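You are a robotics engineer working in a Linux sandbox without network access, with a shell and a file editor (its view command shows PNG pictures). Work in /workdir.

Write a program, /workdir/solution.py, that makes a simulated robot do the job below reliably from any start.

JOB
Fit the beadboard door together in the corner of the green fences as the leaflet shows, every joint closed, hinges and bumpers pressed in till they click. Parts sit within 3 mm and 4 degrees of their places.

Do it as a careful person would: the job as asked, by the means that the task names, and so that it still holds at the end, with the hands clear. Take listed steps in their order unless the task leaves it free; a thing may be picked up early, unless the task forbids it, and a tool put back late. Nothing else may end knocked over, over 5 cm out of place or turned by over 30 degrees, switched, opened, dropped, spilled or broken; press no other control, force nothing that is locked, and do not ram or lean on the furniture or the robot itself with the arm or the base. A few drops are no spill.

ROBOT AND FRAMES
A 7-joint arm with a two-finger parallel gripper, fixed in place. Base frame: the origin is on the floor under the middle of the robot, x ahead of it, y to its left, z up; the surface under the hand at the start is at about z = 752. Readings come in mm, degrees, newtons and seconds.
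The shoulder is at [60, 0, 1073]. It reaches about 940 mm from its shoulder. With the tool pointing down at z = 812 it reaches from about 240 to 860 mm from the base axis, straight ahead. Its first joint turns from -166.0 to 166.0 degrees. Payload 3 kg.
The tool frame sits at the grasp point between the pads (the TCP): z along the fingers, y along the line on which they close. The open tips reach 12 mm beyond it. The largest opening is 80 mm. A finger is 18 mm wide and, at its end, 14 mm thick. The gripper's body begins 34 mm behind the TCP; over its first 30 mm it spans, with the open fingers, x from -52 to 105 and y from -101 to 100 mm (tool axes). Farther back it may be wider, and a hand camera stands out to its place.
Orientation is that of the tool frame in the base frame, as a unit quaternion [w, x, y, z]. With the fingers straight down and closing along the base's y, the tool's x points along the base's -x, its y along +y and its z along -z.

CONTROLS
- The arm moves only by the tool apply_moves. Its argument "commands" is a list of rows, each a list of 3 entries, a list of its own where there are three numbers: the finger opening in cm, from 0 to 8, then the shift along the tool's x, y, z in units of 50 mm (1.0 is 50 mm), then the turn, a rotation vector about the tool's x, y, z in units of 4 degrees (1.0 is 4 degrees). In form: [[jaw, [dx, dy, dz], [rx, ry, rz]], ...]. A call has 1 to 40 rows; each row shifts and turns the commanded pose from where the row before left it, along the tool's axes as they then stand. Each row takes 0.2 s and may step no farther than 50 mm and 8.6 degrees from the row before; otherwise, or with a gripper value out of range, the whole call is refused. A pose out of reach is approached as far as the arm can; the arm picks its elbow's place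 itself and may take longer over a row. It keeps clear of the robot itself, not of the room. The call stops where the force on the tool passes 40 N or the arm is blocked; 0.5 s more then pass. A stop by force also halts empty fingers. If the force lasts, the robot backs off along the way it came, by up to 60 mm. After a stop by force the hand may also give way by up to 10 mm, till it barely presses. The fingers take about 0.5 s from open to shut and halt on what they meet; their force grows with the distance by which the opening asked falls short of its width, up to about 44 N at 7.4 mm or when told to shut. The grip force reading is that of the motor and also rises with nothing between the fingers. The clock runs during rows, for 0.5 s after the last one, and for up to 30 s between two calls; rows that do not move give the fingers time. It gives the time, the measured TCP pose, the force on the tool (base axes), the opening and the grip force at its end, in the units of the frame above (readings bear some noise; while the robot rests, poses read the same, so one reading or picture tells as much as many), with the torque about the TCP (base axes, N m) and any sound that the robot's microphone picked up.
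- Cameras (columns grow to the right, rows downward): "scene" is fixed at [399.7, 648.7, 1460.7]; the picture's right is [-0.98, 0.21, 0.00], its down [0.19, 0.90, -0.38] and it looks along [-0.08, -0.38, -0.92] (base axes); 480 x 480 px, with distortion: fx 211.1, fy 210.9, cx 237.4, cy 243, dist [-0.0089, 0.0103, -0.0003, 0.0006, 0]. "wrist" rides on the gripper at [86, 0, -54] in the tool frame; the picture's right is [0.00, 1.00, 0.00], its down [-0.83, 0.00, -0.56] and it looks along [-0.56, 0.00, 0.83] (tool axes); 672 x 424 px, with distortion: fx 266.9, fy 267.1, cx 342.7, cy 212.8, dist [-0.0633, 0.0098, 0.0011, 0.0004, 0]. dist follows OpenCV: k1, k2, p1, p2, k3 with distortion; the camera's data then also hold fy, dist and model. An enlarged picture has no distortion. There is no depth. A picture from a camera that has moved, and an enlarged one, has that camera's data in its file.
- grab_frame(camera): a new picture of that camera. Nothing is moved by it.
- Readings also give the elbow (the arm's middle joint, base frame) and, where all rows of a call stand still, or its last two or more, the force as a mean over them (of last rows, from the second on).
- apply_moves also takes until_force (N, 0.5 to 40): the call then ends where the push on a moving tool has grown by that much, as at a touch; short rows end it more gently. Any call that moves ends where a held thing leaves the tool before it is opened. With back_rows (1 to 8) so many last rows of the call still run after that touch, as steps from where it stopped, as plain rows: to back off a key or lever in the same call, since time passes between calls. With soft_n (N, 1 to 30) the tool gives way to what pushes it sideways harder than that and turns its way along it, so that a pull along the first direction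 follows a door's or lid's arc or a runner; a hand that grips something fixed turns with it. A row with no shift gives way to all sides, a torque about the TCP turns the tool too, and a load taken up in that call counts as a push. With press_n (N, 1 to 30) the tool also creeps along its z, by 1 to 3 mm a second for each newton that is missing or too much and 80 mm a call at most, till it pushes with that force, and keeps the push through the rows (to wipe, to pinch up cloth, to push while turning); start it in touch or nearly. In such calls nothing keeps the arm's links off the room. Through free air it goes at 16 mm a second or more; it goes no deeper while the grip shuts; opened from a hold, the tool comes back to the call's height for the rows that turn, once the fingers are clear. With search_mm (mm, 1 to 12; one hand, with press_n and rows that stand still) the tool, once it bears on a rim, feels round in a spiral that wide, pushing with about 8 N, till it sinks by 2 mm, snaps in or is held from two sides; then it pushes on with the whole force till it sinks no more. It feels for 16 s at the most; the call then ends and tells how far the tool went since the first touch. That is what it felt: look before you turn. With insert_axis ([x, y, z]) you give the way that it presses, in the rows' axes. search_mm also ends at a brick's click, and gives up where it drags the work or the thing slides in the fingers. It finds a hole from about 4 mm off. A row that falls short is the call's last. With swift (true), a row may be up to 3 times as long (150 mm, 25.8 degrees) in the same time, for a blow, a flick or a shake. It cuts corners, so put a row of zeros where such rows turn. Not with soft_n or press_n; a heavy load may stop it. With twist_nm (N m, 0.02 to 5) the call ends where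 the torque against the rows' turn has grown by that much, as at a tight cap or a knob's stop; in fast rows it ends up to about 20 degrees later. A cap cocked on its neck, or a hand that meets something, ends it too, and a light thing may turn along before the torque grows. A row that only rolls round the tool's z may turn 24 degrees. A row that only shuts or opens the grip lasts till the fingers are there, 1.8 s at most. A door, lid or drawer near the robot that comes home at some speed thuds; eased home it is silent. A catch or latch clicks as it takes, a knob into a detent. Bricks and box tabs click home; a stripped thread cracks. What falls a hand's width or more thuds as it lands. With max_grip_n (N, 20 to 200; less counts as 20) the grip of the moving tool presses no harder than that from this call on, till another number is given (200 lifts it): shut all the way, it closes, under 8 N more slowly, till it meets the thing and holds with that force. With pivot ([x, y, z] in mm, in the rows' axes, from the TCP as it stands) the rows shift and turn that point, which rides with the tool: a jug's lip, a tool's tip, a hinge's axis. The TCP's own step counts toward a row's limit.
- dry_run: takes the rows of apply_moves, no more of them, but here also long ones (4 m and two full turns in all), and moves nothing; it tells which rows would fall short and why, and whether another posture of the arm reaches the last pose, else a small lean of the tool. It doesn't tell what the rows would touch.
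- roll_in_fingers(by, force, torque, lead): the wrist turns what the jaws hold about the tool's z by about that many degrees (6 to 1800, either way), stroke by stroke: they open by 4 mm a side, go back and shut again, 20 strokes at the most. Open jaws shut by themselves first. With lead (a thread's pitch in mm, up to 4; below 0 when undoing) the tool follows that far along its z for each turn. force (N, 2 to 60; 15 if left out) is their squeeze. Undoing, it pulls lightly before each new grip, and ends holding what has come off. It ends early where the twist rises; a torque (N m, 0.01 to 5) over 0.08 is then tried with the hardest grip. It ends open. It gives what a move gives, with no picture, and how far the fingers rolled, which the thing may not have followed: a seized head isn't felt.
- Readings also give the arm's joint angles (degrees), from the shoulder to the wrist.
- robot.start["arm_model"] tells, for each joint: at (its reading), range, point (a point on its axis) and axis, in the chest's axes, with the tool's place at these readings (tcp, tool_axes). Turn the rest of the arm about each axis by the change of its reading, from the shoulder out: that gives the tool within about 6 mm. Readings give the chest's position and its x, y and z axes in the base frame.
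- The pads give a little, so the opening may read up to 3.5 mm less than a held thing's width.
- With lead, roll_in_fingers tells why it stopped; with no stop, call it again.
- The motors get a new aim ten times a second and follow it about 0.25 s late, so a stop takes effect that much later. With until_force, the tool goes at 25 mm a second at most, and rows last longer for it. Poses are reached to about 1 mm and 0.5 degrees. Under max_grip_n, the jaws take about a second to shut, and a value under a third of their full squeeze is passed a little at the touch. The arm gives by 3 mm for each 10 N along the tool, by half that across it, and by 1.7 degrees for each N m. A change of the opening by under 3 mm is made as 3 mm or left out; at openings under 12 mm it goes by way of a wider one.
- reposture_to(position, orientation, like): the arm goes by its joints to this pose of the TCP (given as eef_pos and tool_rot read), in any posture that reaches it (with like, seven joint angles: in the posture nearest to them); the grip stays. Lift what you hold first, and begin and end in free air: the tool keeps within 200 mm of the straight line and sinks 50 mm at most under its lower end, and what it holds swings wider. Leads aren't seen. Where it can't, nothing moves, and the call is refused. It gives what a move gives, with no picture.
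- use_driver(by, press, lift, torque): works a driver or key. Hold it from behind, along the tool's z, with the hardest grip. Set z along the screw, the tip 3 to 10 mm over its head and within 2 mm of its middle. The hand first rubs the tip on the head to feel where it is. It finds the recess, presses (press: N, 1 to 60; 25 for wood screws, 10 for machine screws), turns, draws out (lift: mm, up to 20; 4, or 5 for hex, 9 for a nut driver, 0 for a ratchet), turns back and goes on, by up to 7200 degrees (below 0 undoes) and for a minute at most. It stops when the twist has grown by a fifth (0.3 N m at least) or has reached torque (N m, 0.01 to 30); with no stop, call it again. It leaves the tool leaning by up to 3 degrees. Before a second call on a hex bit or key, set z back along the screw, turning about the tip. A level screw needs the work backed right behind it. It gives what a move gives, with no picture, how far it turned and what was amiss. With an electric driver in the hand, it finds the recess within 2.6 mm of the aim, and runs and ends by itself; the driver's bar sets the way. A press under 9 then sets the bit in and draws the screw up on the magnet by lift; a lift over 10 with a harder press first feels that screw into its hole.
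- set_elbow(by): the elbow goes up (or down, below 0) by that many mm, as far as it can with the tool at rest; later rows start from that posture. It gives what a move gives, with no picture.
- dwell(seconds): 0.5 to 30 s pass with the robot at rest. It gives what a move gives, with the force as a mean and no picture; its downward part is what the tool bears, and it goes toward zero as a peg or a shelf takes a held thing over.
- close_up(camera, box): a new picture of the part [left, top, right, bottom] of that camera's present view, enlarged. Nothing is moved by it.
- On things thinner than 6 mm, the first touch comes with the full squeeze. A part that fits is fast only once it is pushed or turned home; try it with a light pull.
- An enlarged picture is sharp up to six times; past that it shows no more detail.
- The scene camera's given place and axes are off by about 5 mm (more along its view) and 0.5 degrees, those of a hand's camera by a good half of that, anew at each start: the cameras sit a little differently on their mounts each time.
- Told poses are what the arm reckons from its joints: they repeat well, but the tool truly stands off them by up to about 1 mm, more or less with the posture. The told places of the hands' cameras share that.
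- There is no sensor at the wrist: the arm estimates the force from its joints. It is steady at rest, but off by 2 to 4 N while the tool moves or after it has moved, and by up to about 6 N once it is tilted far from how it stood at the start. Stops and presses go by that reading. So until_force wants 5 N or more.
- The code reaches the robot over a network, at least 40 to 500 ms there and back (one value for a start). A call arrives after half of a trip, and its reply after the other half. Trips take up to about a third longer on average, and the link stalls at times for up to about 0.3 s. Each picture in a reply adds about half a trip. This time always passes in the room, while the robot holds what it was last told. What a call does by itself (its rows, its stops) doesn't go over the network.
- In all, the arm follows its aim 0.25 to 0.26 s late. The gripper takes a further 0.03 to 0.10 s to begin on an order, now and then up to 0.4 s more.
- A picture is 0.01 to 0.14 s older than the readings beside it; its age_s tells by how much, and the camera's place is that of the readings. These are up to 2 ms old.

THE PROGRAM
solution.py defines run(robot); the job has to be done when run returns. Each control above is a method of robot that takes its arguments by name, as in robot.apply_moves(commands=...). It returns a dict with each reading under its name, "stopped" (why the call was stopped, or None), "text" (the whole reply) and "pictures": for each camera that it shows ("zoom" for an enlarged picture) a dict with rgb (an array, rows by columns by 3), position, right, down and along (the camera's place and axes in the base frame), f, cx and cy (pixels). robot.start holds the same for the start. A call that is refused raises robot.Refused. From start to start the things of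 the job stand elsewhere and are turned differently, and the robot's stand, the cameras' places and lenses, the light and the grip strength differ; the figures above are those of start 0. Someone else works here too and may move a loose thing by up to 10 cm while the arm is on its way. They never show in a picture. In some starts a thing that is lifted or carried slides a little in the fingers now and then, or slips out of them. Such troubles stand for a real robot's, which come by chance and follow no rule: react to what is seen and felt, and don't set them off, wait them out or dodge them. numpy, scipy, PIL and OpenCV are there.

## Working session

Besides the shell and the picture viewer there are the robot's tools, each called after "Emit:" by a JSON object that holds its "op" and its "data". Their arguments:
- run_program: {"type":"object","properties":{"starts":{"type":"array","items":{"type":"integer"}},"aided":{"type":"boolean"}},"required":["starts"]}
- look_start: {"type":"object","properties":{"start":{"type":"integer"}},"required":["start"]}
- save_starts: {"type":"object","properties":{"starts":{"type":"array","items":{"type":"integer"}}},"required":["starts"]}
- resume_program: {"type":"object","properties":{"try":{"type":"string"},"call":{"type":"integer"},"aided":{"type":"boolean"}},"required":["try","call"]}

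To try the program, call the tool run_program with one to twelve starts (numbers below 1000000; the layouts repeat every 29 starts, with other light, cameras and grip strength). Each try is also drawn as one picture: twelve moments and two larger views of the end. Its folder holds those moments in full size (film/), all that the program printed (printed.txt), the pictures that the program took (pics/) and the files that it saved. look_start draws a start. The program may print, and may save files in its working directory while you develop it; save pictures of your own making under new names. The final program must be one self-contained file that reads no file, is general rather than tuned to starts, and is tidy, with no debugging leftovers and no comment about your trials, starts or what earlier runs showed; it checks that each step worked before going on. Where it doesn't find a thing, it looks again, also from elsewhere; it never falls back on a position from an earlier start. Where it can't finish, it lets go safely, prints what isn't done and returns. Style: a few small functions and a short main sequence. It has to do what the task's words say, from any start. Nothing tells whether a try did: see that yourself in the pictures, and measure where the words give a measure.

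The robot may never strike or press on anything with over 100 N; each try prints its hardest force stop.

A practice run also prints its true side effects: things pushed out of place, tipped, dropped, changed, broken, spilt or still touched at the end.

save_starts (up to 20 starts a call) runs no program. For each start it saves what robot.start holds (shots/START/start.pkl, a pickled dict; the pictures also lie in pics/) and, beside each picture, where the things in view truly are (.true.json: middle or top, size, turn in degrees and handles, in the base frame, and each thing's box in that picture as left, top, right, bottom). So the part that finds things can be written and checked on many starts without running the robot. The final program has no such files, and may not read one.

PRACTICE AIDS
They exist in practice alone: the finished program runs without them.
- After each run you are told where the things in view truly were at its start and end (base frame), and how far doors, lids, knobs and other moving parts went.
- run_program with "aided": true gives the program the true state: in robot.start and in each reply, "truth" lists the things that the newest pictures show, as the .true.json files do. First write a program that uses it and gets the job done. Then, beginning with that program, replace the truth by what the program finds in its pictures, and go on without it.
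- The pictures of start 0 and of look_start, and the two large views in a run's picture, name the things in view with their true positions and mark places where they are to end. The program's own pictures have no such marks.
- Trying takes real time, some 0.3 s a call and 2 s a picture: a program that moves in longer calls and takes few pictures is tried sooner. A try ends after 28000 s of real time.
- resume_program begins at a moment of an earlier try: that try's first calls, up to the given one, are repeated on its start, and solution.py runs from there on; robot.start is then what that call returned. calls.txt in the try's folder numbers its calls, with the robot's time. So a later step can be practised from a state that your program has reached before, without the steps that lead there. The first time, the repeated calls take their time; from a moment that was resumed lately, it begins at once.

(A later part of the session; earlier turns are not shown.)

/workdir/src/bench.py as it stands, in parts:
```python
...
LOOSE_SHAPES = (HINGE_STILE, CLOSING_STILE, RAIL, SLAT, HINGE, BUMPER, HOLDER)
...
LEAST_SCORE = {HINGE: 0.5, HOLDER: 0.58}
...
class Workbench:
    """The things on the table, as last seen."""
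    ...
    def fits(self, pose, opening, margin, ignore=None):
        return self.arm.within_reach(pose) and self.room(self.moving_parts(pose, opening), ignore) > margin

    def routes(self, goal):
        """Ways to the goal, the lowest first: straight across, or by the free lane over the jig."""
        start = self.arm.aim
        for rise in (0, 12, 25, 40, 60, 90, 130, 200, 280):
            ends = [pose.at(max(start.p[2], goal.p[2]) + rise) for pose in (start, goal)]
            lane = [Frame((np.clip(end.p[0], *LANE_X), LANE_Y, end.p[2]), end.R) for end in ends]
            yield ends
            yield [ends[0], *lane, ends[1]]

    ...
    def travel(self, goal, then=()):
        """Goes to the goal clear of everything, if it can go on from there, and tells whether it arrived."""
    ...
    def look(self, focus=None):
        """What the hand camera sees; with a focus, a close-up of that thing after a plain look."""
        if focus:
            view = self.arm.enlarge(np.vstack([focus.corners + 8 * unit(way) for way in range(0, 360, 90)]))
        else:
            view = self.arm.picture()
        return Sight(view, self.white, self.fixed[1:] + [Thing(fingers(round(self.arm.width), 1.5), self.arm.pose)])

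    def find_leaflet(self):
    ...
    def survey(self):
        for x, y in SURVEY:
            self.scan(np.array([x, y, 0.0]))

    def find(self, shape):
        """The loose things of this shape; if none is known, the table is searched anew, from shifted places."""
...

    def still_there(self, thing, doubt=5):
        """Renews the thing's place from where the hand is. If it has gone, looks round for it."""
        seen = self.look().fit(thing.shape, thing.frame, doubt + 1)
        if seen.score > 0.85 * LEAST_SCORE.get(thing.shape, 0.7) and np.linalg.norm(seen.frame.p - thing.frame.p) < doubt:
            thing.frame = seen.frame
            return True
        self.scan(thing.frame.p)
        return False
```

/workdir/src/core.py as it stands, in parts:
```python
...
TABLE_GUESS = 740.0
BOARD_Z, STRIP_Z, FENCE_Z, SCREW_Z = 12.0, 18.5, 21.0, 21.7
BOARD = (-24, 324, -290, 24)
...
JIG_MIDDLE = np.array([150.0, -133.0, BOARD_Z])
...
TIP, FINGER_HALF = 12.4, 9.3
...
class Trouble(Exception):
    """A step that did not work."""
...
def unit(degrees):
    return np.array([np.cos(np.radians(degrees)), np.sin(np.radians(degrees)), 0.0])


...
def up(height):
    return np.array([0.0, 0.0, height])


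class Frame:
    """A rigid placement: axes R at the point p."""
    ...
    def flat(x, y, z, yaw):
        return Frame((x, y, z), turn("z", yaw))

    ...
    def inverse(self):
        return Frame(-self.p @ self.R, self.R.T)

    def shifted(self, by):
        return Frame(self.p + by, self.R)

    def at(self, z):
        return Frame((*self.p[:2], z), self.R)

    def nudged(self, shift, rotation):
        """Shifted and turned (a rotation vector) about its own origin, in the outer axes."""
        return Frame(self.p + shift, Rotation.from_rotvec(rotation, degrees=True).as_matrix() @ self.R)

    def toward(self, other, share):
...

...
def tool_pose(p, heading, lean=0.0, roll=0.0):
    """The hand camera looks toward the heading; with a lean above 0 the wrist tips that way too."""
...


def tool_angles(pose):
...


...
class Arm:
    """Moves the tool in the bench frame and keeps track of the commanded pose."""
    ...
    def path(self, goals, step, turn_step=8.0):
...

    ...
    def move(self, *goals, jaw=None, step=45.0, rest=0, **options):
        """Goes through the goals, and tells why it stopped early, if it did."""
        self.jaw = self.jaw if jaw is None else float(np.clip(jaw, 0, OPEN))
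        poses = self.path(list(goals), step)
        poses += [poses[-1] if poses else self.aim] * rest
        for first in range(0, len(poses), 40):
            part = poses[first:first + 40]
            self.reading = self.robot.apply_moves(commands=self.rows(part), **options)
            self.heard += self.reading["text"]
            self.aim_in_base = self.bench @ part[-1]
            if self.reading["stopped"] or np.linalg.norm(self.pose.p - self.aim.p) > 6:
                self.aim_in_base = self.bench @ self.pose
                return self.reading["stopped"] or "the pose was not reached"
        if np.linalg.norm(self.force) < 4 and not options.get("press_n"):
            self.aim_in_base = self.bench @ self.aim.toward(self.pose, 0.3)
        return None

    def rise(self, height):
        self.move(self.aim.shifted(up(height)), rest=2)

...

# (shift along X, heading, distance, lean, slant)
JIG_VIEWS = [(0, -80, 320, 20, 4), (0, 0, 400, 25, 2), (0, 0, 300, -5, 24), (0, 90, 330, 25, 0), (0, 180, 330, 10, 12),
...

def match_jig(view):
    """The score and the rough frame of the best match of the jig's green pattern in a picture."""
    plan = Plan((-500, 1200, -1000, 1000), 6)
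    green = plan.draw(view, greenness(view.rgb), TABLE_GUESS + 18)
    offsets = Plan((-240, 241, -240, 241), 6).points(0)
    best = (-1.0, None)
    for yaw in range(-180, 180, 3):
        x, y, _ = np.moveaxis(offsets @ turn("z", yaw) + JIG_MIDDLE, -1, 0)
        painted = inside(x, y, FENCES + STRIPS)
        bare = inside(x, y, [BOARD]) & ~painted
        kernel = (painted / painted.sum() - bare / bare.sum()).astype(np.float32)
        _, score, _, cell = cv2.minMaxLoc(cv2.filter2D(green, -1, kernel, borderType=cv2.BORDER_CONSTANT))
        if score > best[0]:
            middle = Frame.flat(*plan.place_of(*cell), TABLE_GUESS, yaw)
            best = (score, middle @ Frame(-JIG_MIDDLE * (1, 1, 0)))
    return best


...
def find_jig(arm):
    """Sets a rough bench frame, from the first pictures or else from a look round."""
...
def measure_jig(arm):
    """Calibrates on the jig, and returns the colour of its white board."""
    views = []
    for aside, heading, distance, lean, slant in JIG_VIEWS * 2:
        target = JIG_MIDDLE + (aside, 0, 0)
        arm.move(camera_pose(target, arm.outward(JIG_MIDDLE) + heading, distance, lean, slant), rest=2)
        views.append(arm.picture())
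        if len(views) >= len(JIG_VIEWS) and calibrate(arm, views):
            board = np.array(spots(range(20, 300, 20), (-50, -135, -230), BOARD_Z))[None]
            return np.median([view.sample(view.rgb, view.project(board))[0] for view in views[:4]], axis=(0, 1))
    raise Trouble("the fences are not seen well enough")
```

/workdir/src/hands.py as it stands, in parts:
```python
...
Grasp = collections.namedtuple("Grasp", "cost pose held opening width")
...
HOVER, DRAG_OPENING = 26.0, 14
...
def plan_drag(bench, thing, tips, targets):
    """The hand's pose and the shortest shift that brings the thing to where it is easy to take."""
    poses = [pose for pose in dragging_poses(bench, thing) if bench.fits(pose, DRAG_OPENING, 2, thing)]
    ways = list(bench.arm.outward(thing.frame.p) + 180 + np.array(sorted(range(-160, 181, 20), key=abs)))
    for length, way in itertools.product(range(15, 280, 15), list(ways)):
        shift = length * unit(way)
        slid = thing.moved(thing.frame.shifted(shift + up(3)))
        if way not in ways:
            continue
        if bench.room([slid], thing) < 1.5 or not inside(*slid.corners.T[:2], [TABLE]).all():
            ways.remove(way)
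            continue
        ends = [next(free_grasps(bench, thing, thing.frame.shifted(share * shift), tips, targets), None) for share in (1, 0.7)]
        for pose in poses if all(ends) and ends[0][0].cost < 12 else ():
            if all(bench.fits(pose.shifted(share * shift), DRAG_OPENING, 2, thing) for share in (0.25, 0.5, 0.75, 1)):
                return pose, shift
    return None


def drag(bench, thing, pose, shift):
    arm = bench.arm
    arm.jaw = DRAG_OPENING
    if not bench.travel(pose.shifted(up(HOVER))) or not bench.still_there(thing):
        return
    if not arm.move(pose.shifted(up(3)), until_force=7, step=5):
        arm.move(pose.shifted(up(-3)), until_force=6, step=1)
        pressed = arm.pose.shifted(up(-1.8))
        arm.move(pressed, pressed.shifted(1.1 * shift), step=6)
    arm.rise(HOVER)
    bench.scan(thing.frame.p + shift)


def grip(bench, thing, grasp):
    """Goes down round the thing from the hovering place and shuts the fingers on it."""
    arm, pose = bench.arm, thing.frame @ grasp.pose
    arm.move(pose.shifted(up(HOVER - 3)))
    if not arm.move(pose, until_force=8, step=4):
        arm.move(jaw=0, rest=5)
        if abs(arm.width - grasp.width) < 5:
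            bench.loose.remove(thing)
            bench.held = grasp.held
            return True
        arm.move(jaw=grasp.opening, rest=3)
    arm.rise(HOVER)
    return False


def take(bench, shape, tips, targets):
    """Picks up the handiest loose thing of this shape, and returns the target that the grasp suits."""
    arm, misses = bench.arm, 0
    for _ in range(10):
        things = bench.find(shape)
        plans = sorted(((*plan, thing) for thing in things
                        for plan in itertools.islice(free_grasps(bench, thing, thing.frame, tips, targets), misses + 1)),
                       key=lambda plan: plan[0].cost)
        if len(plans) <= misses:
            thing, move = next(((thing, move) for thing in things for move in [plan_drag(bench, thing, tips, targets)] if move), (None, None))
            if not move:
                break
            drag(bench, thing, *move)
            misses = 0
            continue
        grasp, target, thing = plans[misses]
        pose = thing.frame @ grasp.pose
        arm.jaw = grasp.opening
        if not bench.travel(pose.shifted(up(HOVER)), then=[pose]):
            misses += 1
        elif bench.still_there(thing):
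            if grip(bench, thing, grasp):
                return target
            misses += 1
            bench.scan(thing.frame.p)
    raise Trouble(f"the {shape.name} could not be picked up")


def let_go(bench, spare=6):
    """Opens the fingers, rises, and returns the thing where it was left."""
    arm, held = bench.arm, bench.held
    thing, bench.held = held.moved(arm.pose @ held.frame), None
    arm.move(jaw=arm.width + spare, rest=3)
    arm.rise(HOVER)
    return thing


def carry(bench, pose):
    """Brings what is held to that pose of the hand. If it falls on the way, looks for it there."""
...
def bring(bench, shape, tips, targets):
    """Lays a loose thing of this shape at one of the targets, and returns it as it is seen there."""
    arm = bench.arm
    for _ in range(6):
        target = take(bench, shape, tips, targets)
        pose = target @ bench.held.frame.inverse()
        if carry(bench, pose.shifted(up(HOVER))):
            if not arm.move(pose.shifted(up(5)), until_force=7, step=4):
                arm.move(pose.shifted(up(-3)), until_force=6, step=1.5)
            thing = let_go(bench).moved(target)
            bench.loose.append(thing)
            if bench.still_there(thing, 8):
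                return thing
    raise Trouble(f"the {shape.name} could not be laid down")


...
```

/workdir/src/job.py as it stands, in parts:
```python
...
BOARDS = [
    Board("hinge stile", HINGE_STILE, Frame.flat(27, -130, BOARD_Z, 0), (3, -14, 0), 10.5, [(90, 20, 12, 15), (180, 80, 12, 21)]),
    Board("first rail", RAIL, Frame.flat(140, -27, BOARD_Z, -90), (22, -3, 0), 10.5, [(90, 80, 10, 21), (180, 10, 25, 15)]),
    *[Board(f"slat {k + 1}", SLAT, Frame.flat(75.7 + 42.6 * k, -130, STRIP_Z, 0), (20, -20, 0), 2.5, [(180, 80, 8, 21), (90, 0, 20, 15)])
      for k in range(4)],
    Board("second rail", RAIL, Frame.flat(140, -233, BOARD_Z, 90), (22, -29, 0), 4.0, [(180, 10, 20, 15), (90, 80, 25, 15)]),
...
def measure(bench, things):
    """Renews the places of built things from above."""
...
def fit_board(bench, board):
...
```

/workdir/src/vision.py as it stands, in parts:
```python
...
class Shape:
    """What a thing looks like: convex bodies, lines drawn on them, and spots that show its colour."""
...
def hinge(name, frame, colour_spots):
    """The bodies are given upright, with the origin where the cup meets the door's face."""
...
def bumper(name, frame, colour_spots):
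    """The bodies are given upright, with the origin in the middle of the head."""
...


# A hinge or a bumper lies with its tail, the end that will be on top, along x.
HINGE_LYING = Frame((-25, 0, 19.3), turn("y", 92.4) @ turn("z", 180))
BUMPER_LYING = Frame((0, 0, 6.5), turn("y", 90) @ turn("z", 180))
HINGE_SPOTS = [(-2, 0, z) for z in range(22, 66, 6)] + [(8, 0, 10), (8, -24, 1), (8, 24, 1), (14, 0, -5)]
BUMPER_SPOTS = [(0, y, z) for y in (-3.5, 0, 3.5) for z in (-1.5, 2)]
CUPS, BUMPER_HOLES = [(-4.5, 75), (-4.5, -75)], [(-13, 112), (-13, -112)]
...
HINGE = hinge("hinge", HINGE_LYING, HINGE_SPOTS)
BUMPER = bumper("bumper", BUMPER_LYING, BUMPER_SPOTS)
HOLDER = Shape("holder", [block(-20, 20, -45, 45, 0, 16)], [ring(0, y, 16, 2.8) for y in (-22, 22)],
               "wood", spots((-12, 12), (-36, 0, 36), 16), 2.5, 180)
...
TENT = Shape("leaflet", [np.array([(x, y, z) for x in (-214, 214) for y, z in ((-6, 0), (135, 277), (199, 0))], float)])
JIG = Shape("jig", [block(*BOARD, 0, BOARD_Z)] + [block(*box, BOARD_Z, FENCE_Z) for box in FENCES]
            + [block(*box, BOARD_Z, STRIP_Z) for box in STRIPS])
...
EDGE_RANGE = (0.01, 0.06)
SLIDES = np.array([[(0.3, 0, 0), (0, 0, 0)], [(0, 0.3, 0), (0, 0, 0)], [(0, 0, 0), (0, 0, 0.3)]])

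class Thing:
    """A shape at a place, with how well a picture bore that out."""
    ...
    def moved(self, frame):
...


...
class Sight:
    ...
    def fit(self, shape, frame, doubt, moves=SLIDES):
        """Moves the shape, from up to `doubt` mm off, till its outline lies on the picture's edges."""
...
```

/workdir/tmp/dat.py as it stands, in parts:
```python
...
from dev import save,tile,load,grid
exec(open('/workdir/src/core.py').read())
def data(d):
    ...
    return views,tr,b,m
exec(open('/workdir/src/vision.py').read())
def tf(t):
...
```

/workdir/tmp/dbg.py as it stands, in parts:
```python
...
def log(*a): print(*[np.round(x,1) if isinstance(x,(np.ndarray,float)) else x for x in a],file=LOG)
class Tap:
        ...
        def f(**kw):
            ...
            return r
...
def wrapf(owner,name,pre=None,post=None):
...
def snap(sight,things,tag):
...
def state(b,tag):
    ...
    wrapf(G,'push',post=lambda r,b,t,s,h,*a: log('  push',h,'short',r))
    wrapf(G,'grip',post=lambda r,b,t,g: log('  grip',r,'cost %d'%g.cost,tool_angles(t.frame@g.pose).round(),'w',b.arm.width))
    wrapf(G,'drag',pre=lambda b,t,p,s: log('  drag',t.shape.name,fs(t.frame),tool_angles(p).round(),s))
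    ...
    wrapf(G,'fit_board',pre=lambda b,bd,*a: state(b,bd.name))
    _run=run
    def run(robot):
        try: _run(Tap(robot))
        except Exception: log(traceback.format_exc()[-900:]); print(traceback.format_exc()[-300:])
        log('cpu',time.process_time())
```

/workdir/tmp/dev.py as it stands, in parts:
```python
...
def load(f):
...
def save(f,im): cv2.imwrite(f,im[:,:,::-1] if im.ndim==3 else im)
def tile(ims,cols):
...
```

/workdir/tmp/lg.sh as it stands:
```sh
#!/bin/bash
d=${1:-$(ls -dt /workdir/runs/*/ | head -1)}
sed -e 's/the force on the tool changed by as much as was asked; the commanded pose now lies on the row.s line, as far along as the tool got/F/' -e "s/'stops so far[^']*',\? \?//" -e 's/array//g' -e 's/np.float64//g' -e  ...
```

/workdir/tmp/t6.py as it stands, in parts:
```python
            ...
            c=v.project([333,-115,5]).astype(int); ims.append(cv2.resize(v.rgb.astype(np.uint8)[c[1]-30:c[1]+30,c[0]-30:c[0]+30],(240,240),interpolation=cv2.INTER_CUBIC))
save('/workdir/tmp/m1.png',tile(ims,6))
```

```bash
cd /workdir; tail -2 runs/020_start27/calls.txt | cut -c1-200; python3 - <<'E'
b=open('/workdir/src/bench.py').read()
b=b.replace('''        for rise in (0, 12, 25, 40, 60, 90, 130, 200, 280):
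            ends = [pose.at(max(start.p[2], goal.p[2]) + rise) for pose in (start, goal)]
''','''        for rise in (0, 12, 25, 40, 55, 70, 90, 130, 200, 280):
            ends = [pose.at(max(pose.p[2], min(start.p[2], goal.p[2]) + rise)) for pose in (start, goal)]
''')
open('/workdir/src/bench.py','w').write(b)
c=open('/workdir/src/core.py').read()
i=c.index("# (shift along X"); j=c.index("def match_jig")
c=c[:i]+'''# (target's X and Y, heading from outward, distance, lean, slant)
JIG_VIEWS = [(150, -133, -80, 320, 20, 4), (150, -133, 0, 400, 25, 2), (150, -133, 0, 300, -5, 24), (150, -133, 90, 330, 25, 0),
             (150, -133, 180, 330, 10, 12), (150, -133, 180, 300, 38, -14), (390, -133, 180, 380, 20, 4), (-90, -133, 180, 380, 20, 4),
             (-12, -200, 180, 150, 10, 12), (-12, -200, 90, 150, 20, 12), (-12, -200, 0, 150, 10, 25), (-12, -200, -90, 150, 20, 12)]


'''+c[j:]
c=c.replace('''    for aside, heading, distance, lean, slant in JIG_VIEWS * 2:
        target = JIG_MIDDLE + (aside, 0, 0)
''','''    for x, y, heading, distance, lean, slant in JIG_VIEWS * 2:
        target = np.array([x, y, FENCE_Z])
''')
open('/workdir/src/core.py','w').write(c)
h=open('/workdir/src/hands.py').read()
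h=h.replace("range(15, 280, 15)","range(30, 280, 15)").replace("for share in (1, 0.7)]","for share in (1, 0.6)]").replace("pressed.shifted(1.1 * shift), step=6)","pressed.shifted(shift), step=5, rest=2)")
h=h.replace('''    if not arm.move(pose, until_force=8, step=4):
        arm.move(jaw=0, rest=5)
''','''    touched = arm.move(pose.shifted(up(4)), until_force=8, step=4) or arm.move(pose.shifted(up(-feel)), until_force=6, step=1.2)
    if arm.pose.p[2] < pose.p[2] + 2.5:
        if touched:
            arm.move(arm.pose.shifted(up(0.7)))
        arm.move(jaw=0, rest=5)
''').replace("def grip(bench, thing, grasp):","def grip(bench, thing, grasp, feel=0.0):").replace('''and shuts the fingers on it."""''','''and shuts the fingers on it.

    With a length to feel, the fingers go that much deeper, to find the surface that it lies on."""''')
open('/workdir/src/hands.py','w').write(h)
v=open('/workdir/src/vision.py').read()
v=v.replace('''HOLDER = Shape(''','''UPRIGHT_HINGE = hinge("hinge", Frame(), HINGE_SPOTS)
UPRIGHT_BUMPER = bumper("bumper", Frame(), BUMPER_SPOTS)
HOLDER = Shape(''')
open('/workdir/src/vision.py','w').write(v)
j=open('/workdir/src/job.py').read()
j=j[:j.index("def run(robot)")]+'''# ---------------------------------------------------------------- the hinges and bumpers

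# A fitting is laid on the door first, and taken again there in a slanted grip that lets it be turned upright.
Fitting = collections.namedtuple("Fitting", "shape upright lying stage tips hold opening width feel entry")
HINGES = Fitting(HINGE, UPRIGHT_HINGE, HINGE_LYING, Frame.flat(175, -130, DOOR_Z, 0), 2.0,
                 tool_pose((20, 0, 16), 0, 48), 34, 17.6, 0.0, 11.5)
BUMPERS = Fitting(BUMPER, UPRIGHT_BUMPER, BUMPER_LYING, Frame.flat(262, -130, DOOR_Z, 0), 1.2,
                  tool_pose((7.95, 0, 14.2), 0, 62), 26, 11.5, 4.0, 7.8)
TAPS = [np.zeros(3)] + [radius * unit(way) for radius, step in ((1.2, 60), (2.3, 30)) for way in range(0, 360, step)]


def hold_upright(bench, fitting):
    """Ends with a fitting in the slanted grip."""
    grasp = Grasp(0, fitting.hold, Thing(fitting.upright, fitting.hold.inverse() @ fitting.lying), fitting.opening, fitting.width)
    for _ in range(6):
        thing = bring(bench, fitting.shape, fitting.tips, [fitting.stage.nudged(0, up(yaw)) for yaw in (0, -12, 12)])
        pose = thing.frame @ grasp.pose
        bench.arm.jaw = grasp.opening
        if (abs(thing.frame.yaw) < 25 and bench.fits(pose, grasp.opening, 0.1, thing) and bench.travel(pose.shifted(up(HOVER)))
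                and bench.still_there(thing) and grip(bench, thing, grasp, fitting.feel)):
            return
    raise Trouble(f"the {fitting.shape.name} could not be turned upright")


def line_up(bench, fitting, stile, hole):
    """Looks at the fitting over its hole, and returns the hand's pose that would seat it."""
    arm = bench.arm
    thing = bench.held.moved(arm.pose @ bench.held.frame)
    bench.look()
    sight = bench.look(Thing(Shape("", [np.vstack([thing.corners, (stile.frame @ hole)(fitting.upright.corners)])]), Frame()))
    seen = sight.fit(thing.shape, thing.frame, 2, ALL_WAYS)
    door = sight.fit(stile.shape, stile.frame, 2)
    return stile.frame @ hole @ bench.held.frame.inverse()


def enter(arm, seated, entry):
    """Taps round till the fitting sinks into its hole."""
    for shift in TAPS:
        aim = seated.shifted(shift)
        arm.move(aim.shifted(up(entry + 2.5)), rest=1)
        arm.move(aim.shifted(up(entry - 7)), until_force=6, step=1)
        if arm.pose.p[2] < seated.p[2] + entry - 3:
            return True
        arm.rise(3)
    return False


def press(arm, seated):
    """Presses down till the fitting clicks."""
    arm.heard = ""
    for force in (30, 38):
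        arm.move(arm.aim.at(seated.p[2] - 14), until_force=force, step=1.5)
        if "snap" in arm.heard:
            break
        arm.move(arm.pose.shifted(up(1)), rest=2)
    arm.move(arm.pose.shifted(up(0.5)), rest=1)
    return "snap" in arm.heard


def fit_fitting(bench, fitting, stile, hole):
    arm = bench.arm
    measure(bench, [stile])
    hold_upright(bench, fitting)
    carry(bench, (stile.frame @ hole @ bench.held.frame.inverse()).shifted(up(fitting.entry + 13)))
    seated = line_up(bench, fitting, stile, hole)
    if not enter(arm, seated, fitting.entry):
        raise Trouble(f"the {fitting.shape.name} does not enter its hole")
    if fitting is HINGES:
        clicked = press(arm, seated)
        thing = let_go(bench, 12)
    else:
        thing = let_go(bench, 12)
        top = tool_pose((stile.frame @ hole).p + up(4.8 + TIP), 135)
        arm.jaw = 0
        bench.travel(top.shifted(up(HOVER)))
        arm.move(top.shifted(up(8)))
        clicked = press(arm, top)
        arm.rise(HOVER)
    bench.built.append(thing.moved(stile.frame @ hole))
    return clicked


def set_up(robot):
    arm = Arm(robot)
    find_jig(arm)
    bench = Workbench(arm, measure_jig(arm))
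    bench.find_leaflet()
    bench.survey()
    return bench


def run(robot):
    bench = set_up(robot)
    for board in BOARDS[len(bench.built):]:
        fit_board(bench, board)
    holes = [(HINGES, bench.built[0], Frame((x, y, 19))) for x, y in CUPS]
    holes += [(BUMPERS, bench.built[7], Frame.flat(x, y, 22.7, yaw)) for (x, y), yaw in zip(BUMPER_HOLES, (180, 90))]
    for fitting, stile, hole in holes[len(bench.built) - 8:]:
        fit_fitting(bench, fitting, stile, hole)
'''
open('/workdir/src/job.py','w').write(j)
c=open('/workdir/src/core.py').read()
c=c.replace("BOARD_Z, STRIP_Z, FENCE_Z, SCREW_Z = 12.0, 18.5, 21.0, 21.7","BOARD_Z, STRIP_Z, FENCE_Z, SCREW_Z, DOOR_Z = 12.0, 18.5, 21.0, 21.7, 31.0")
open('/workdir/src/core.py','w').write(c)
v=open('/workdir/src/vision.py').read()
v=v.replace("SLIDES = np.array([[(0.3, 0, 0), (0, 0, 0)], [(0, 0.3, 0), (0, 0, 0)], [(0, 0, 0), (0, 0, 0.3)]])","ALL_WAYS = 0.3 * np.eye(6).reshape(6, 2, 3)\nSLIDES = ALL_WAYS[[0, 1, 5]]")
open('/workdir/src/vision.py','w').write(v)
d=open('/workdir/tmp/dbg.py').read()
d=d.replace("    wrapf(G,'grip',post=lambda r,b,t,g:","    wrapf(G,'grip',post=lambda r,b,t,g,*a:")
d=d.replace("    _run=run\n",'''    wrapf(G,'fit_fitting',pre=lambda b,f,*a: state(b,f.shape.name),post=lambda r,*a: log('  clicked',r))
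    def _lu(r,b,f,stile,hole):
        (s,h),(_,d)=FITS[-2:]; nom=b.arm.pose@b.held.frame; snap(s,[h,d],'lineup')
        e=nom.inverse()@h.frame
        log('  line up: held %.2f'%h.score,(h.frame.p-nom.p),Rotation.from_matrix(h.frame.R@nom.R.T).as_rotvec(True),'door %.2f'%d.score,(d.frame@hole).p-(stile.frame@hole).p,'w',b.arm.width,tool_angles(b.arm.pose))
        pickle.dump(dict(pic=list(b.arm.robot.last.values())[0],pose=(b.arm.pose.p,b.arm.pose.R),width=b.arm.width,held=(nom.p,nom.R),stile=(stile.frame.p,stile.frame.R),hole=(hole.p,hole.R),kind=f.shape.name),open('lineup_%d.pkl'%b.arm.robot.n,'wb'))
    wrapf(G,'line_up',post=_lu)
    def _en(arm,seated,entry):
        rise=Arm.rise; T=[]
        Arm.rise=lambda a,h: (T.append(round(float(a.pose.p[2]-seated.p[2]),1)),rise(a,h))
        r=_enter(arm,seated,entry); Arm.rise=rise
        log('  enter',r,T,'at',arm.pose.p-seated.p,'F',arm.force); return r
    _enter=enter; enter=_en
    wrapf(G,'press',post=lambda r,arm,s: log('  press',r,arm.pose.p-s.p))
    RESUME=None
    def _resume(robot):
        D=pickle.load(open('/workdir/runs/%s/state_%d.pkl'%RESUME,'rb')); arm=Arm(robot); arm.bench=Frame(*D['bench']); arm.mount=Frame(*D['mount']); robot.n=RESUME[1]
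        b=Workbench(arm,D['white']); S={s.name:s for s in LOOSE_SHAPES+(TENT,JIG)}; b._surveyed=1
        T=lambda L,S:[Thing(S[n],Frame(p,R),s) for n,p,R,s in L]
        b.fixed,b.loose,b.built=T(D['fixed'],S),T(D['loose'],S),T(D['built'],{**S,'hinge':UPRIGHT_HINGE,'bumper':UPRIGHT_BUMPER})
        return b
    _su=set_up
    def set_up(robot): return _resume(robot) if RESUME else _su(robot)
    _run=run
''')
d=d.replace("log(traceback.format_exc()[-900:]); print(traceback.format_exc()[-300:])","log(traceback.format_exc()[-500:]); print(traceback.format_exc()[-100:])")
open('/workdir/tmp/dbg.py','w').write(d)
E
./build.sh tmp/dbg.py
```

```text
232 406.7 s grab_frame
233 408.4 s close_up
1274 solution.py
```

Emit:
{"op": "run_program", "data": {"starts": [27], "aided": true}}

```text
start 27: the program ran to its end; ended at 883 s after 512 calls; force stops 1, the hardest at 40 N; side effects: none; picture: runs/021_start27/film.png
truly, at the start (base frame, mm): hinge stile middle [251.0, 567.0, 749.0], turned -43.0 degrees; closing stile middle [617.0, 286.0, 749.0], turned 132.0 degrees; door rail middle [204.0, 646.0, 749.0], turned -52.0 degrees; door rail middle [629.0, 164.0, 749.0], turned 132.0 degrees; beadboard slat middle [86.0, 675.0, 746.0], turned -43.0 degrees; beadboard slat middle [696.0, 123.0, 746.0], turned -47.0 degrees; beadboard slat middle [448.0, 779.0, 746.0], turned 25.0 degrees; beadboard slat middle [35.0, 747.0, 746.0], turned -55.0 degrees; press-in hinge middle [848.0, 59.0, 758.0], turned -83.0 degrees; press-in hinge middle [801.0, 315.0, 758.0], turned -82.0 degrees; door bumper middle [888.0, 179.0, 746.0], turned 142.0 degrees; bumper holder middle [706.0, 30.0, 748.0], turned 45.0 degrees
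truly, at the end (base frame, mm): hinge stile middle [362.0, 536.0, 761.0], turned -45.0 degrees; closing stile middle [522.0, 375.0, 761.0], turned 135.0 degrees; door rail middle [369.0, 384.0, 761.0], turned 45.0 degrees; door rail middle [515.0, 529.0, 761.0], turned -135.0 degrees; beadboard slat middle [427.0, 472.0, 765.0], turned -45.0 degrees; beadboard slat middle [396.0, 502.0, 765.0], turned 135.0 degrees; beadboard slat middle [487.0, 412.0, 765.0], turned -45.0 degrees; beadboard slat middle [457.0, 442.0, 765.0], turned 135.0 degrees; press-in hinge middle [412.0, 592.0, 801.0], turned -45.0 degrees; press-in hinge middle [306.0, 486.0, 801.0], turned -45.0 degrees; door bumper middle [610.0, 446.0, 771.0], turned -120.0 degrees; door leaflet middle [802.0, 615.0, 873.0], turned -48.0 degrees; bumper holder middle [706.0, 30.0, 748.0], turned 45.0 degrees
```

```bash
cd /workdir; tmp/lg.sh | cut -c1-200 | sed -n '/slat 4/,$p'
```

```text
== slat 4 n 222 t 370.0
 drag slat (-83.2 101.3 0.0 y70.3) [-71. 35. 0.] [-59.5 -67.5 0. ]
 there slat 0.95 (-83.2 101.3 0.0 y70.3) -> (-84.4 102.0 0.0 y70.2) T(-83.2 102.4 6.0 y70 t0)
 scan [-143.9 34.5 0. ] [('slat', 0.99, '(-119.7 58.1 0.0 y64.8)')]
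 there slat 0.90 (-119.7 58.1 0.0 y64.8) -> (-122.8 59.7 0.0 y64.7) T(-119.9 58.6 6.0 y65 t0)
 grip True cost 13 [155. -10. 0.] w 41.9
 let go (223.5 -149.3 18.7 y-0.1) w 41.9
 NOT there slat score 0.52 (225.7 -149.1 18.5 y-0.4) was (223.5 -150.0 18.5 y0.0) T(225.4 -151.8 23.0 y0 t15)
 scan [ 223.5 -150. 18.5] [('slat', 0.93, '(225.0 -152.4 18.5 y-0.1)')]
 NOT there slat score 0.59 (223.5 -151.9 18.5 y-0.4) was (225.0 -152.4 18.5 y-0.1) T(225.4 -151.8 23.0 y0 t15)
 scan [ 225. -152.4 18.5] [('slat', 0.93, '(225.0 -152.2 18.5 y-0.1)')]
 there slat 0.60 (225.0 -152.2 18.5 y-0.1) -> (223.4 -152.2 18.5 y-0.4) T(225.4 -151.8 23.0 y0 t15)
 grip True cost 3 [90. 0. 0.] w 42.1
 let go (223.9 -149.8 18.1 y-0.0) w 42.1
 there slat 0.64 (223.5 -150.0 18.5 y0.0) -> (222.1 -149.7 18.5 y-0.2) T(223.3 -149.7 24.0 y0 t16)
 push 180 short 0.1
 push 90 short -0.9
 measured slat 0.87 (204.1 -129.6 18.5 y-0.4) T(204.2 -129.2 25.0 y0 t0)
== second rail n 296 t 496.1
 there rail 0.98 (-161.3 -164.8 0.0 y-7.4) -> (-161.3 -163.8 0.0 y-7.5) T(-161.4 -164.2 9.0 y-7 t0)
 grip True cost 0 [83. 0. 0.] w 53.8
 let go (161.5 -261.5 12.4 y89.9) w 53.8
 there rail 0.99 (162.0 -262.0 12.0 y90.0) -> (161.1 -261.6 12.0 y89.9) T(161.9 -262.2 21.0 y90 t0)
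 push 180 short 0.2
 push 90 short -1.1
 measured rail 0.86 (139.8 -232.6 12.0 y90.1) T(141.3 -231.8 21.0 y90 t0)
== closing stile n 325 t 551.4
 there closing stile 0.99 (384.0 -126.8 0.0 y176.9) -> (384.2 -126.2 0.0 y176.7) T(385.2 -126.2 9.0 y177 t0)
 grip True cost 0 [-93. 0. 0.] w 53.8
 let go (283.0 -143.5 11.6 y-179.9) w 53.8
 there closing stile 0.99 (283.0 -144.0 12.0 y180.0) -> (282.4 -146.4 12.0 y-179.8) T(282.7 -145.4 21.0 y-180 t0)
 push 90 short -0.7
 push 180 short 0.1
 measured closing stile 0.85 (253.2 -129.6 12.0 y180.0) T(252.9 -129.9 21.0 y-180 t0)
== hinge n 354 t 602.1
 measured hinge stile 0.90 (26.9 -130.3 12.0 y0.1) T(28.1 -130.1 21.0 y0 t0)
 there hinge 0.73 (704.5 -120.6 0.0 y-38.2) -> (706.0 -120.5 0.0 y-37.8) T(709.0 -123.0 18.0 y-38 t92)
 grip True cost 0 [-38. 0. 0.] w 17.6
 let go (174.7 -129.3 30.6 y-0.1) w 17.6
 there hinge 0.63 (175.0 -130.0 31.0 y0.0) -> (173.8 -128.7 31.0 y-0.0) T(178.7 -129.2 49.0 y0 t92)
 there hinge 0.69 (173.8 -128.7 31.0 y-0.0) -> (174.1 -128.3 31.0 y-0.2) T(178.7 -129.2 49.0 y0 t92)
 grip True cost 0 [-0. 48. 0.] w 17.6
 line up: held 0.89 [-2.8 0.4 0.7] [ 0.4 0.4 -0.6] door 0.72 [ 0.1 -0. -0. ] w 17.6 [179.7 -44.6 0.2]
 enter True [9.8, 9.3] at [1.5 0.7 8. ] F [ 1.9 3.5 -0.1]
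 SOUND ['heard: snap']
 press True [ 1.5 0.2 -2.7]
 let go (23.8 -55.1 28.3 y-0.0) w 17.6
 clicked True
== hinge n 395 t 676.2
 measured hinge stile 0.80 (26.7 -129.9 12.0 y0.2) T(28.1 -130.1 21.0 y0 t0)
 there hinge 0.81 (491.0 26.6 0.0 y-36.0) -> (490.9 27.1 0.0 y-36.4) T(494.6 24.5 18.0 y-37 t92)
 grip True cost 12 [-36. 25. -0.] w 17.5
 let go (175.1 -130.1 31.4 y0.1) w 17.5
 there hinge 0.76 (175.0 -130.0 31.0 y0.0) -> (175.1 -129.9 31.0 y0.6) T(180.1 -130.6 49.0 y0 t92)
 there hinge 0.67 (175.1 -129.9 31.0 y0.6) -> (175.4 -129.2 31.0 y-0.0) T(180.1 -130.6 49.0 y0 t92)
 grip True cost 0 [-0. 48. 0.] w 17.6
 line up: held 0.88 [-3.2 -0.1 0.7] [-0. 0.2 -0.2] door 0.74 [-0.3 -0.1 0. ] w 17.6 [ 1.798e+02 -4.430e+01 1.000e-01]
 enter True [10.3] at [ 1.8 -0.7 4.7] F [2.3 1.3 1.2]
!!STOP the pose was not reached n 430 t 740.3 p [ 23.1 -204.9 71.6] a [-179.7 -45.1 -0.2] F [ 1.6 -3.9 25. ] w 17.5
 joints [47.7, 28.5, 6.6, 124.9, 69.8, 44.7, -141.6] goal [ 22.5 -205.1 62.1]
 SOUND ['heard: snap']
 press True [ 2. 0. -4.5]
 let go (24.0 -204.8 26.5 y0.1) w 17.6
!!STOP the pose was not reached n 433 t 744.6 p [ 22.7 -205.4 89.9] a [-1.797e+02 -4.440e+01 -1.000e-01] F [0.7 4.1 1.2] w 29.5
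 joints [47.8, 25.6, 6.6, 126.2, 68.2, 44.8, -139.1] goal [ 22.9 -204.8 98. ]
 clicked True
== bumper n 433 t 744.6
 measured closing stile 0.85 (253.3 -129.5 12.0 y179.9) T(254.4 -129.9 21.0 y-180 t0)
 there bumper 0.96 (692.2 -264.0 0.0 y-51.1) -> (692.5 -263.4 0.0 y-49.0) T(690.1 -260.9 6.0 y129 t90)
 grip True cost 0 [-49. 0. 0.] w 11.8
 let go (261.5 -129.7 30.4 y0.0) w 11.8
 there bumper 0.96 (262.0 -130.0 31.0 y0.0) -> (261.7 -128.8 31.0 y-0.9) T(258.6 -128.4 37.0 y88 t90)
 there bumper 0.95 (261.7 -128.8 31.0 y-0.9) -> (261.5 -128.7 31.0 y-1.2) T(258.6 -128.4 37.0 y88 t90)
 grip True cost 0 [-1. 62. 0.] w 11.3
 line up: held 0.89 [-6.1 -0.1 -0.7] [-0.4 -3.1 -0.7] door 0.27 [-2. -0.4 0. ] w 11.3 [ 1.796e+02 -2.770e+01 1.000e-01]
 enter True [] at [-0.2 0.4 3.2] F [0.5 1.3 0.8]
 let go (265.9 -241.2 37.9 y0.1) w 11.3
 SOUND ['heard: snap']
 press True [ 0.1 -0.3 -0. ]
 clicked True
== bumper n 473 t 814.9
 measured closing stile 0.87 (253.6 -129.4 12.0 y179.9) T(253.7 -129.1 21.0 y-180 t0)
 there bumper 0.98 (655.0 -10.7 0.0 y6.9) -> (656.5 -9.3 0.0 y9.8) T(652.3 -9.9 6.0 y-173 t90)
 grip True cost 22 [ 30. -25. 0.] w 13.0
 let go (261.9 -130.1 29.5 y0.2) w 13.0
!!STOP stopped in row 1: the force on the tool passed its limit at 40 N (the readings are from after the stop); the commanded pose is now the measured one n 488 t 845.0 p [ 261.8 -129.9 46. ] a [ -0.2
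 joints [102.3, 65.3, -59.6, 112.7, 46.4, 40.2, 66.4] goal None
 there bumper 0.95 (262.0 -130.0 31.0 y0.0) -> (261.2 -130.7 31.0 y-19.3) T(257.2 -129.9 37.0 y-113 t90)
 there bumper 0.94 (261.2 -130.7 31.0 y-19.3) -> (260.2 -131.1 31.0 y-23.0) T(257.2 -129.9 37.0 y-113 t90)
 grip True cost 0 [-23. 62. -0.] w 11.5
 line up: held 0.90 [-0.3 -0.5 0.6] [-0.8 0.1 4.8] door 0.44 [-0.3 1. 0. ] w 11.5 [ 89.7 -27.9 0.2]
 enter True [] at [ 1. -0.7 3.4] F [0.7 1.6 1.3]
 let go (267.6 -18.1 38.1 y-90.3) w 11.5
 SOUND ['heard: snap']
 press True [ 0. 0.1 -0.1]
 clicked True
cpu 25.7
```

View /workdir/runs/021_start27/film.png

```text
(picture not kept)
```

```bash
cd /workdir; cat > tmp/ov.py <<'E'
import sys; sys.path.insert(0,'/workdir/tmp')
from dev import *
import os
# ov.py dir pattern cols [width]
if os.path.exists('/workdir/tmp/m1.png'): os.remove('/workdir/tmp/m1.png')
fs=[f for p in sys.argv[2].split(',') for d in sorted(glob.glob('/workdir/runs/'+sys.argv[1])) for f in sorted(glob.glob(d+'/'+p))]; c=int(sys.argv[3]); w=int(sys.argv[4]) if len(sys.argv)>4 else 672
ims=[]
for f in fs:
    im=cv2.imread(f)[:,:,::-1]; im=cv2.resize(im,(w,int(w*im.shape[0]/im.shape[1])),interpolation=cv2.INTER_AREA); cv2.putText(im,f.split('runs/')[1][4:40],(3,14),0,.45,(255,255,0)); ims.append(im)
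save('/workdir/tmp/m1.png',tile(ims,c)); print(len(ims))
E
python3 tmp/ov.py 021_start27 'ov*lineup*' 2
```

```text
4
```

View /workdir/tmp/m1.png

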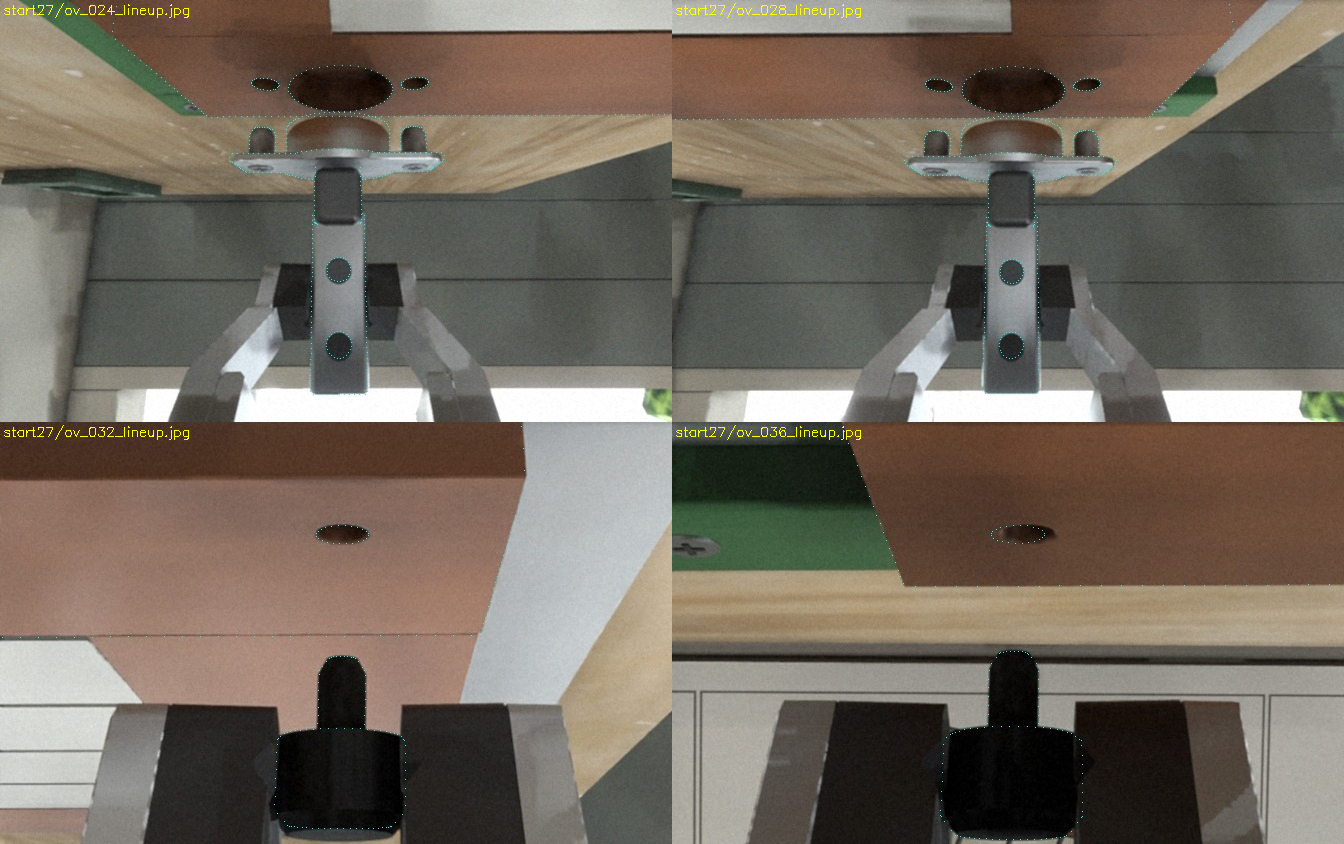

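```bash
cd /workdir; grep -a "passed its limit" runs/021_start27/log.txt | cut -c150-330; python3 - <<'E'
c=open('/workdir/src/core.py').read()
old=c[c.index('''            if self.reading["stopped"] or np'''):c.index("    def rise(")]
new='''            free, miss = np.linalg.norm(self.force) < 8, np.linalg.norm(self.pose.p - self.aim.p)
            if self.reading["stopped"] or (free and miss > 6):
                self.aim_in_base = self.bench @ self.pose
                return self.reading["stopped"] or "the pose was not reached"
        if np.linalg.norm(self.force) < 4:
            self.aim_in_base = self.bench @ self.aim.toward(self.pose, 0.3)
        return None

'''
c=c.replace(old,new)
open('/workdir/src/core.py','w').write(c)
h=open('/workdir/src/hands.py').read()
h=h.replace('''    arm.move(jaw=arm.width + spare, rest=3)
    arm.rise(HOVER)
    return thing''','''    arm.move(arm.pose.shifted(up(0.8)))
    arm.move(jaw=arm.width + spare, rest=3)
    arm.rise(HOVER)
    return thing''')
h=h.replace("if bench.still_there(thing, 8):","if bench.still_there(thing, 8, 0.45):")
h=h.replace('''        things = bench.find(shape)
''','''        things = bench.find(shape)
        things = [thing for thing in things if thing.frame.p[2] > 5] or things
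''')
open('/workdir/src/hands.py','w').write(h)
b=open('/workdir/src/bench.py').read()
b=b.replace("def still_there(self, thing, doubt=5):","def still_there(self, thing, doubt=5, least=None):").replace("if seen.score > 0.85 * LEAST_SCORE.get(thing.shape, 0.7) and np","least = least or 0.85 * LEAST_SCORE.get(thing.shape, 0.7)\n        if seen.score > least and np")
open('/workdir/src/bench.py','w').write(b)
v=open('/workdir/src/vision.py').read()
v=v.replace("HINGE_LYING = Frame((-25, 0, 19.3)","HINGE_LYING = Frame((-25, 0, 18.3)")
open('/workdir/src/vision.py','w').write(v)
j=open('/workdir/src/job.py').read()
j=j.replace("tool_pose((20, 0, 16), 0, 48), 34, 17.6, 0.0, 11.5)","tool_pose((20, 0, 15.6), 0, 48), 34, 17.6, 4.0, 11.5)")
open('/workdir/src/job.py','w').write(j)
E
./build.sh tmp/dbg.py
```

```text
d one n 488 t 845.0 p [ 261.8 -129.9   46. ] a [ -0.2 -25.   -0.2] F [-1.1 -1.1 -1.4] w 22.1
1278 solution.py
```

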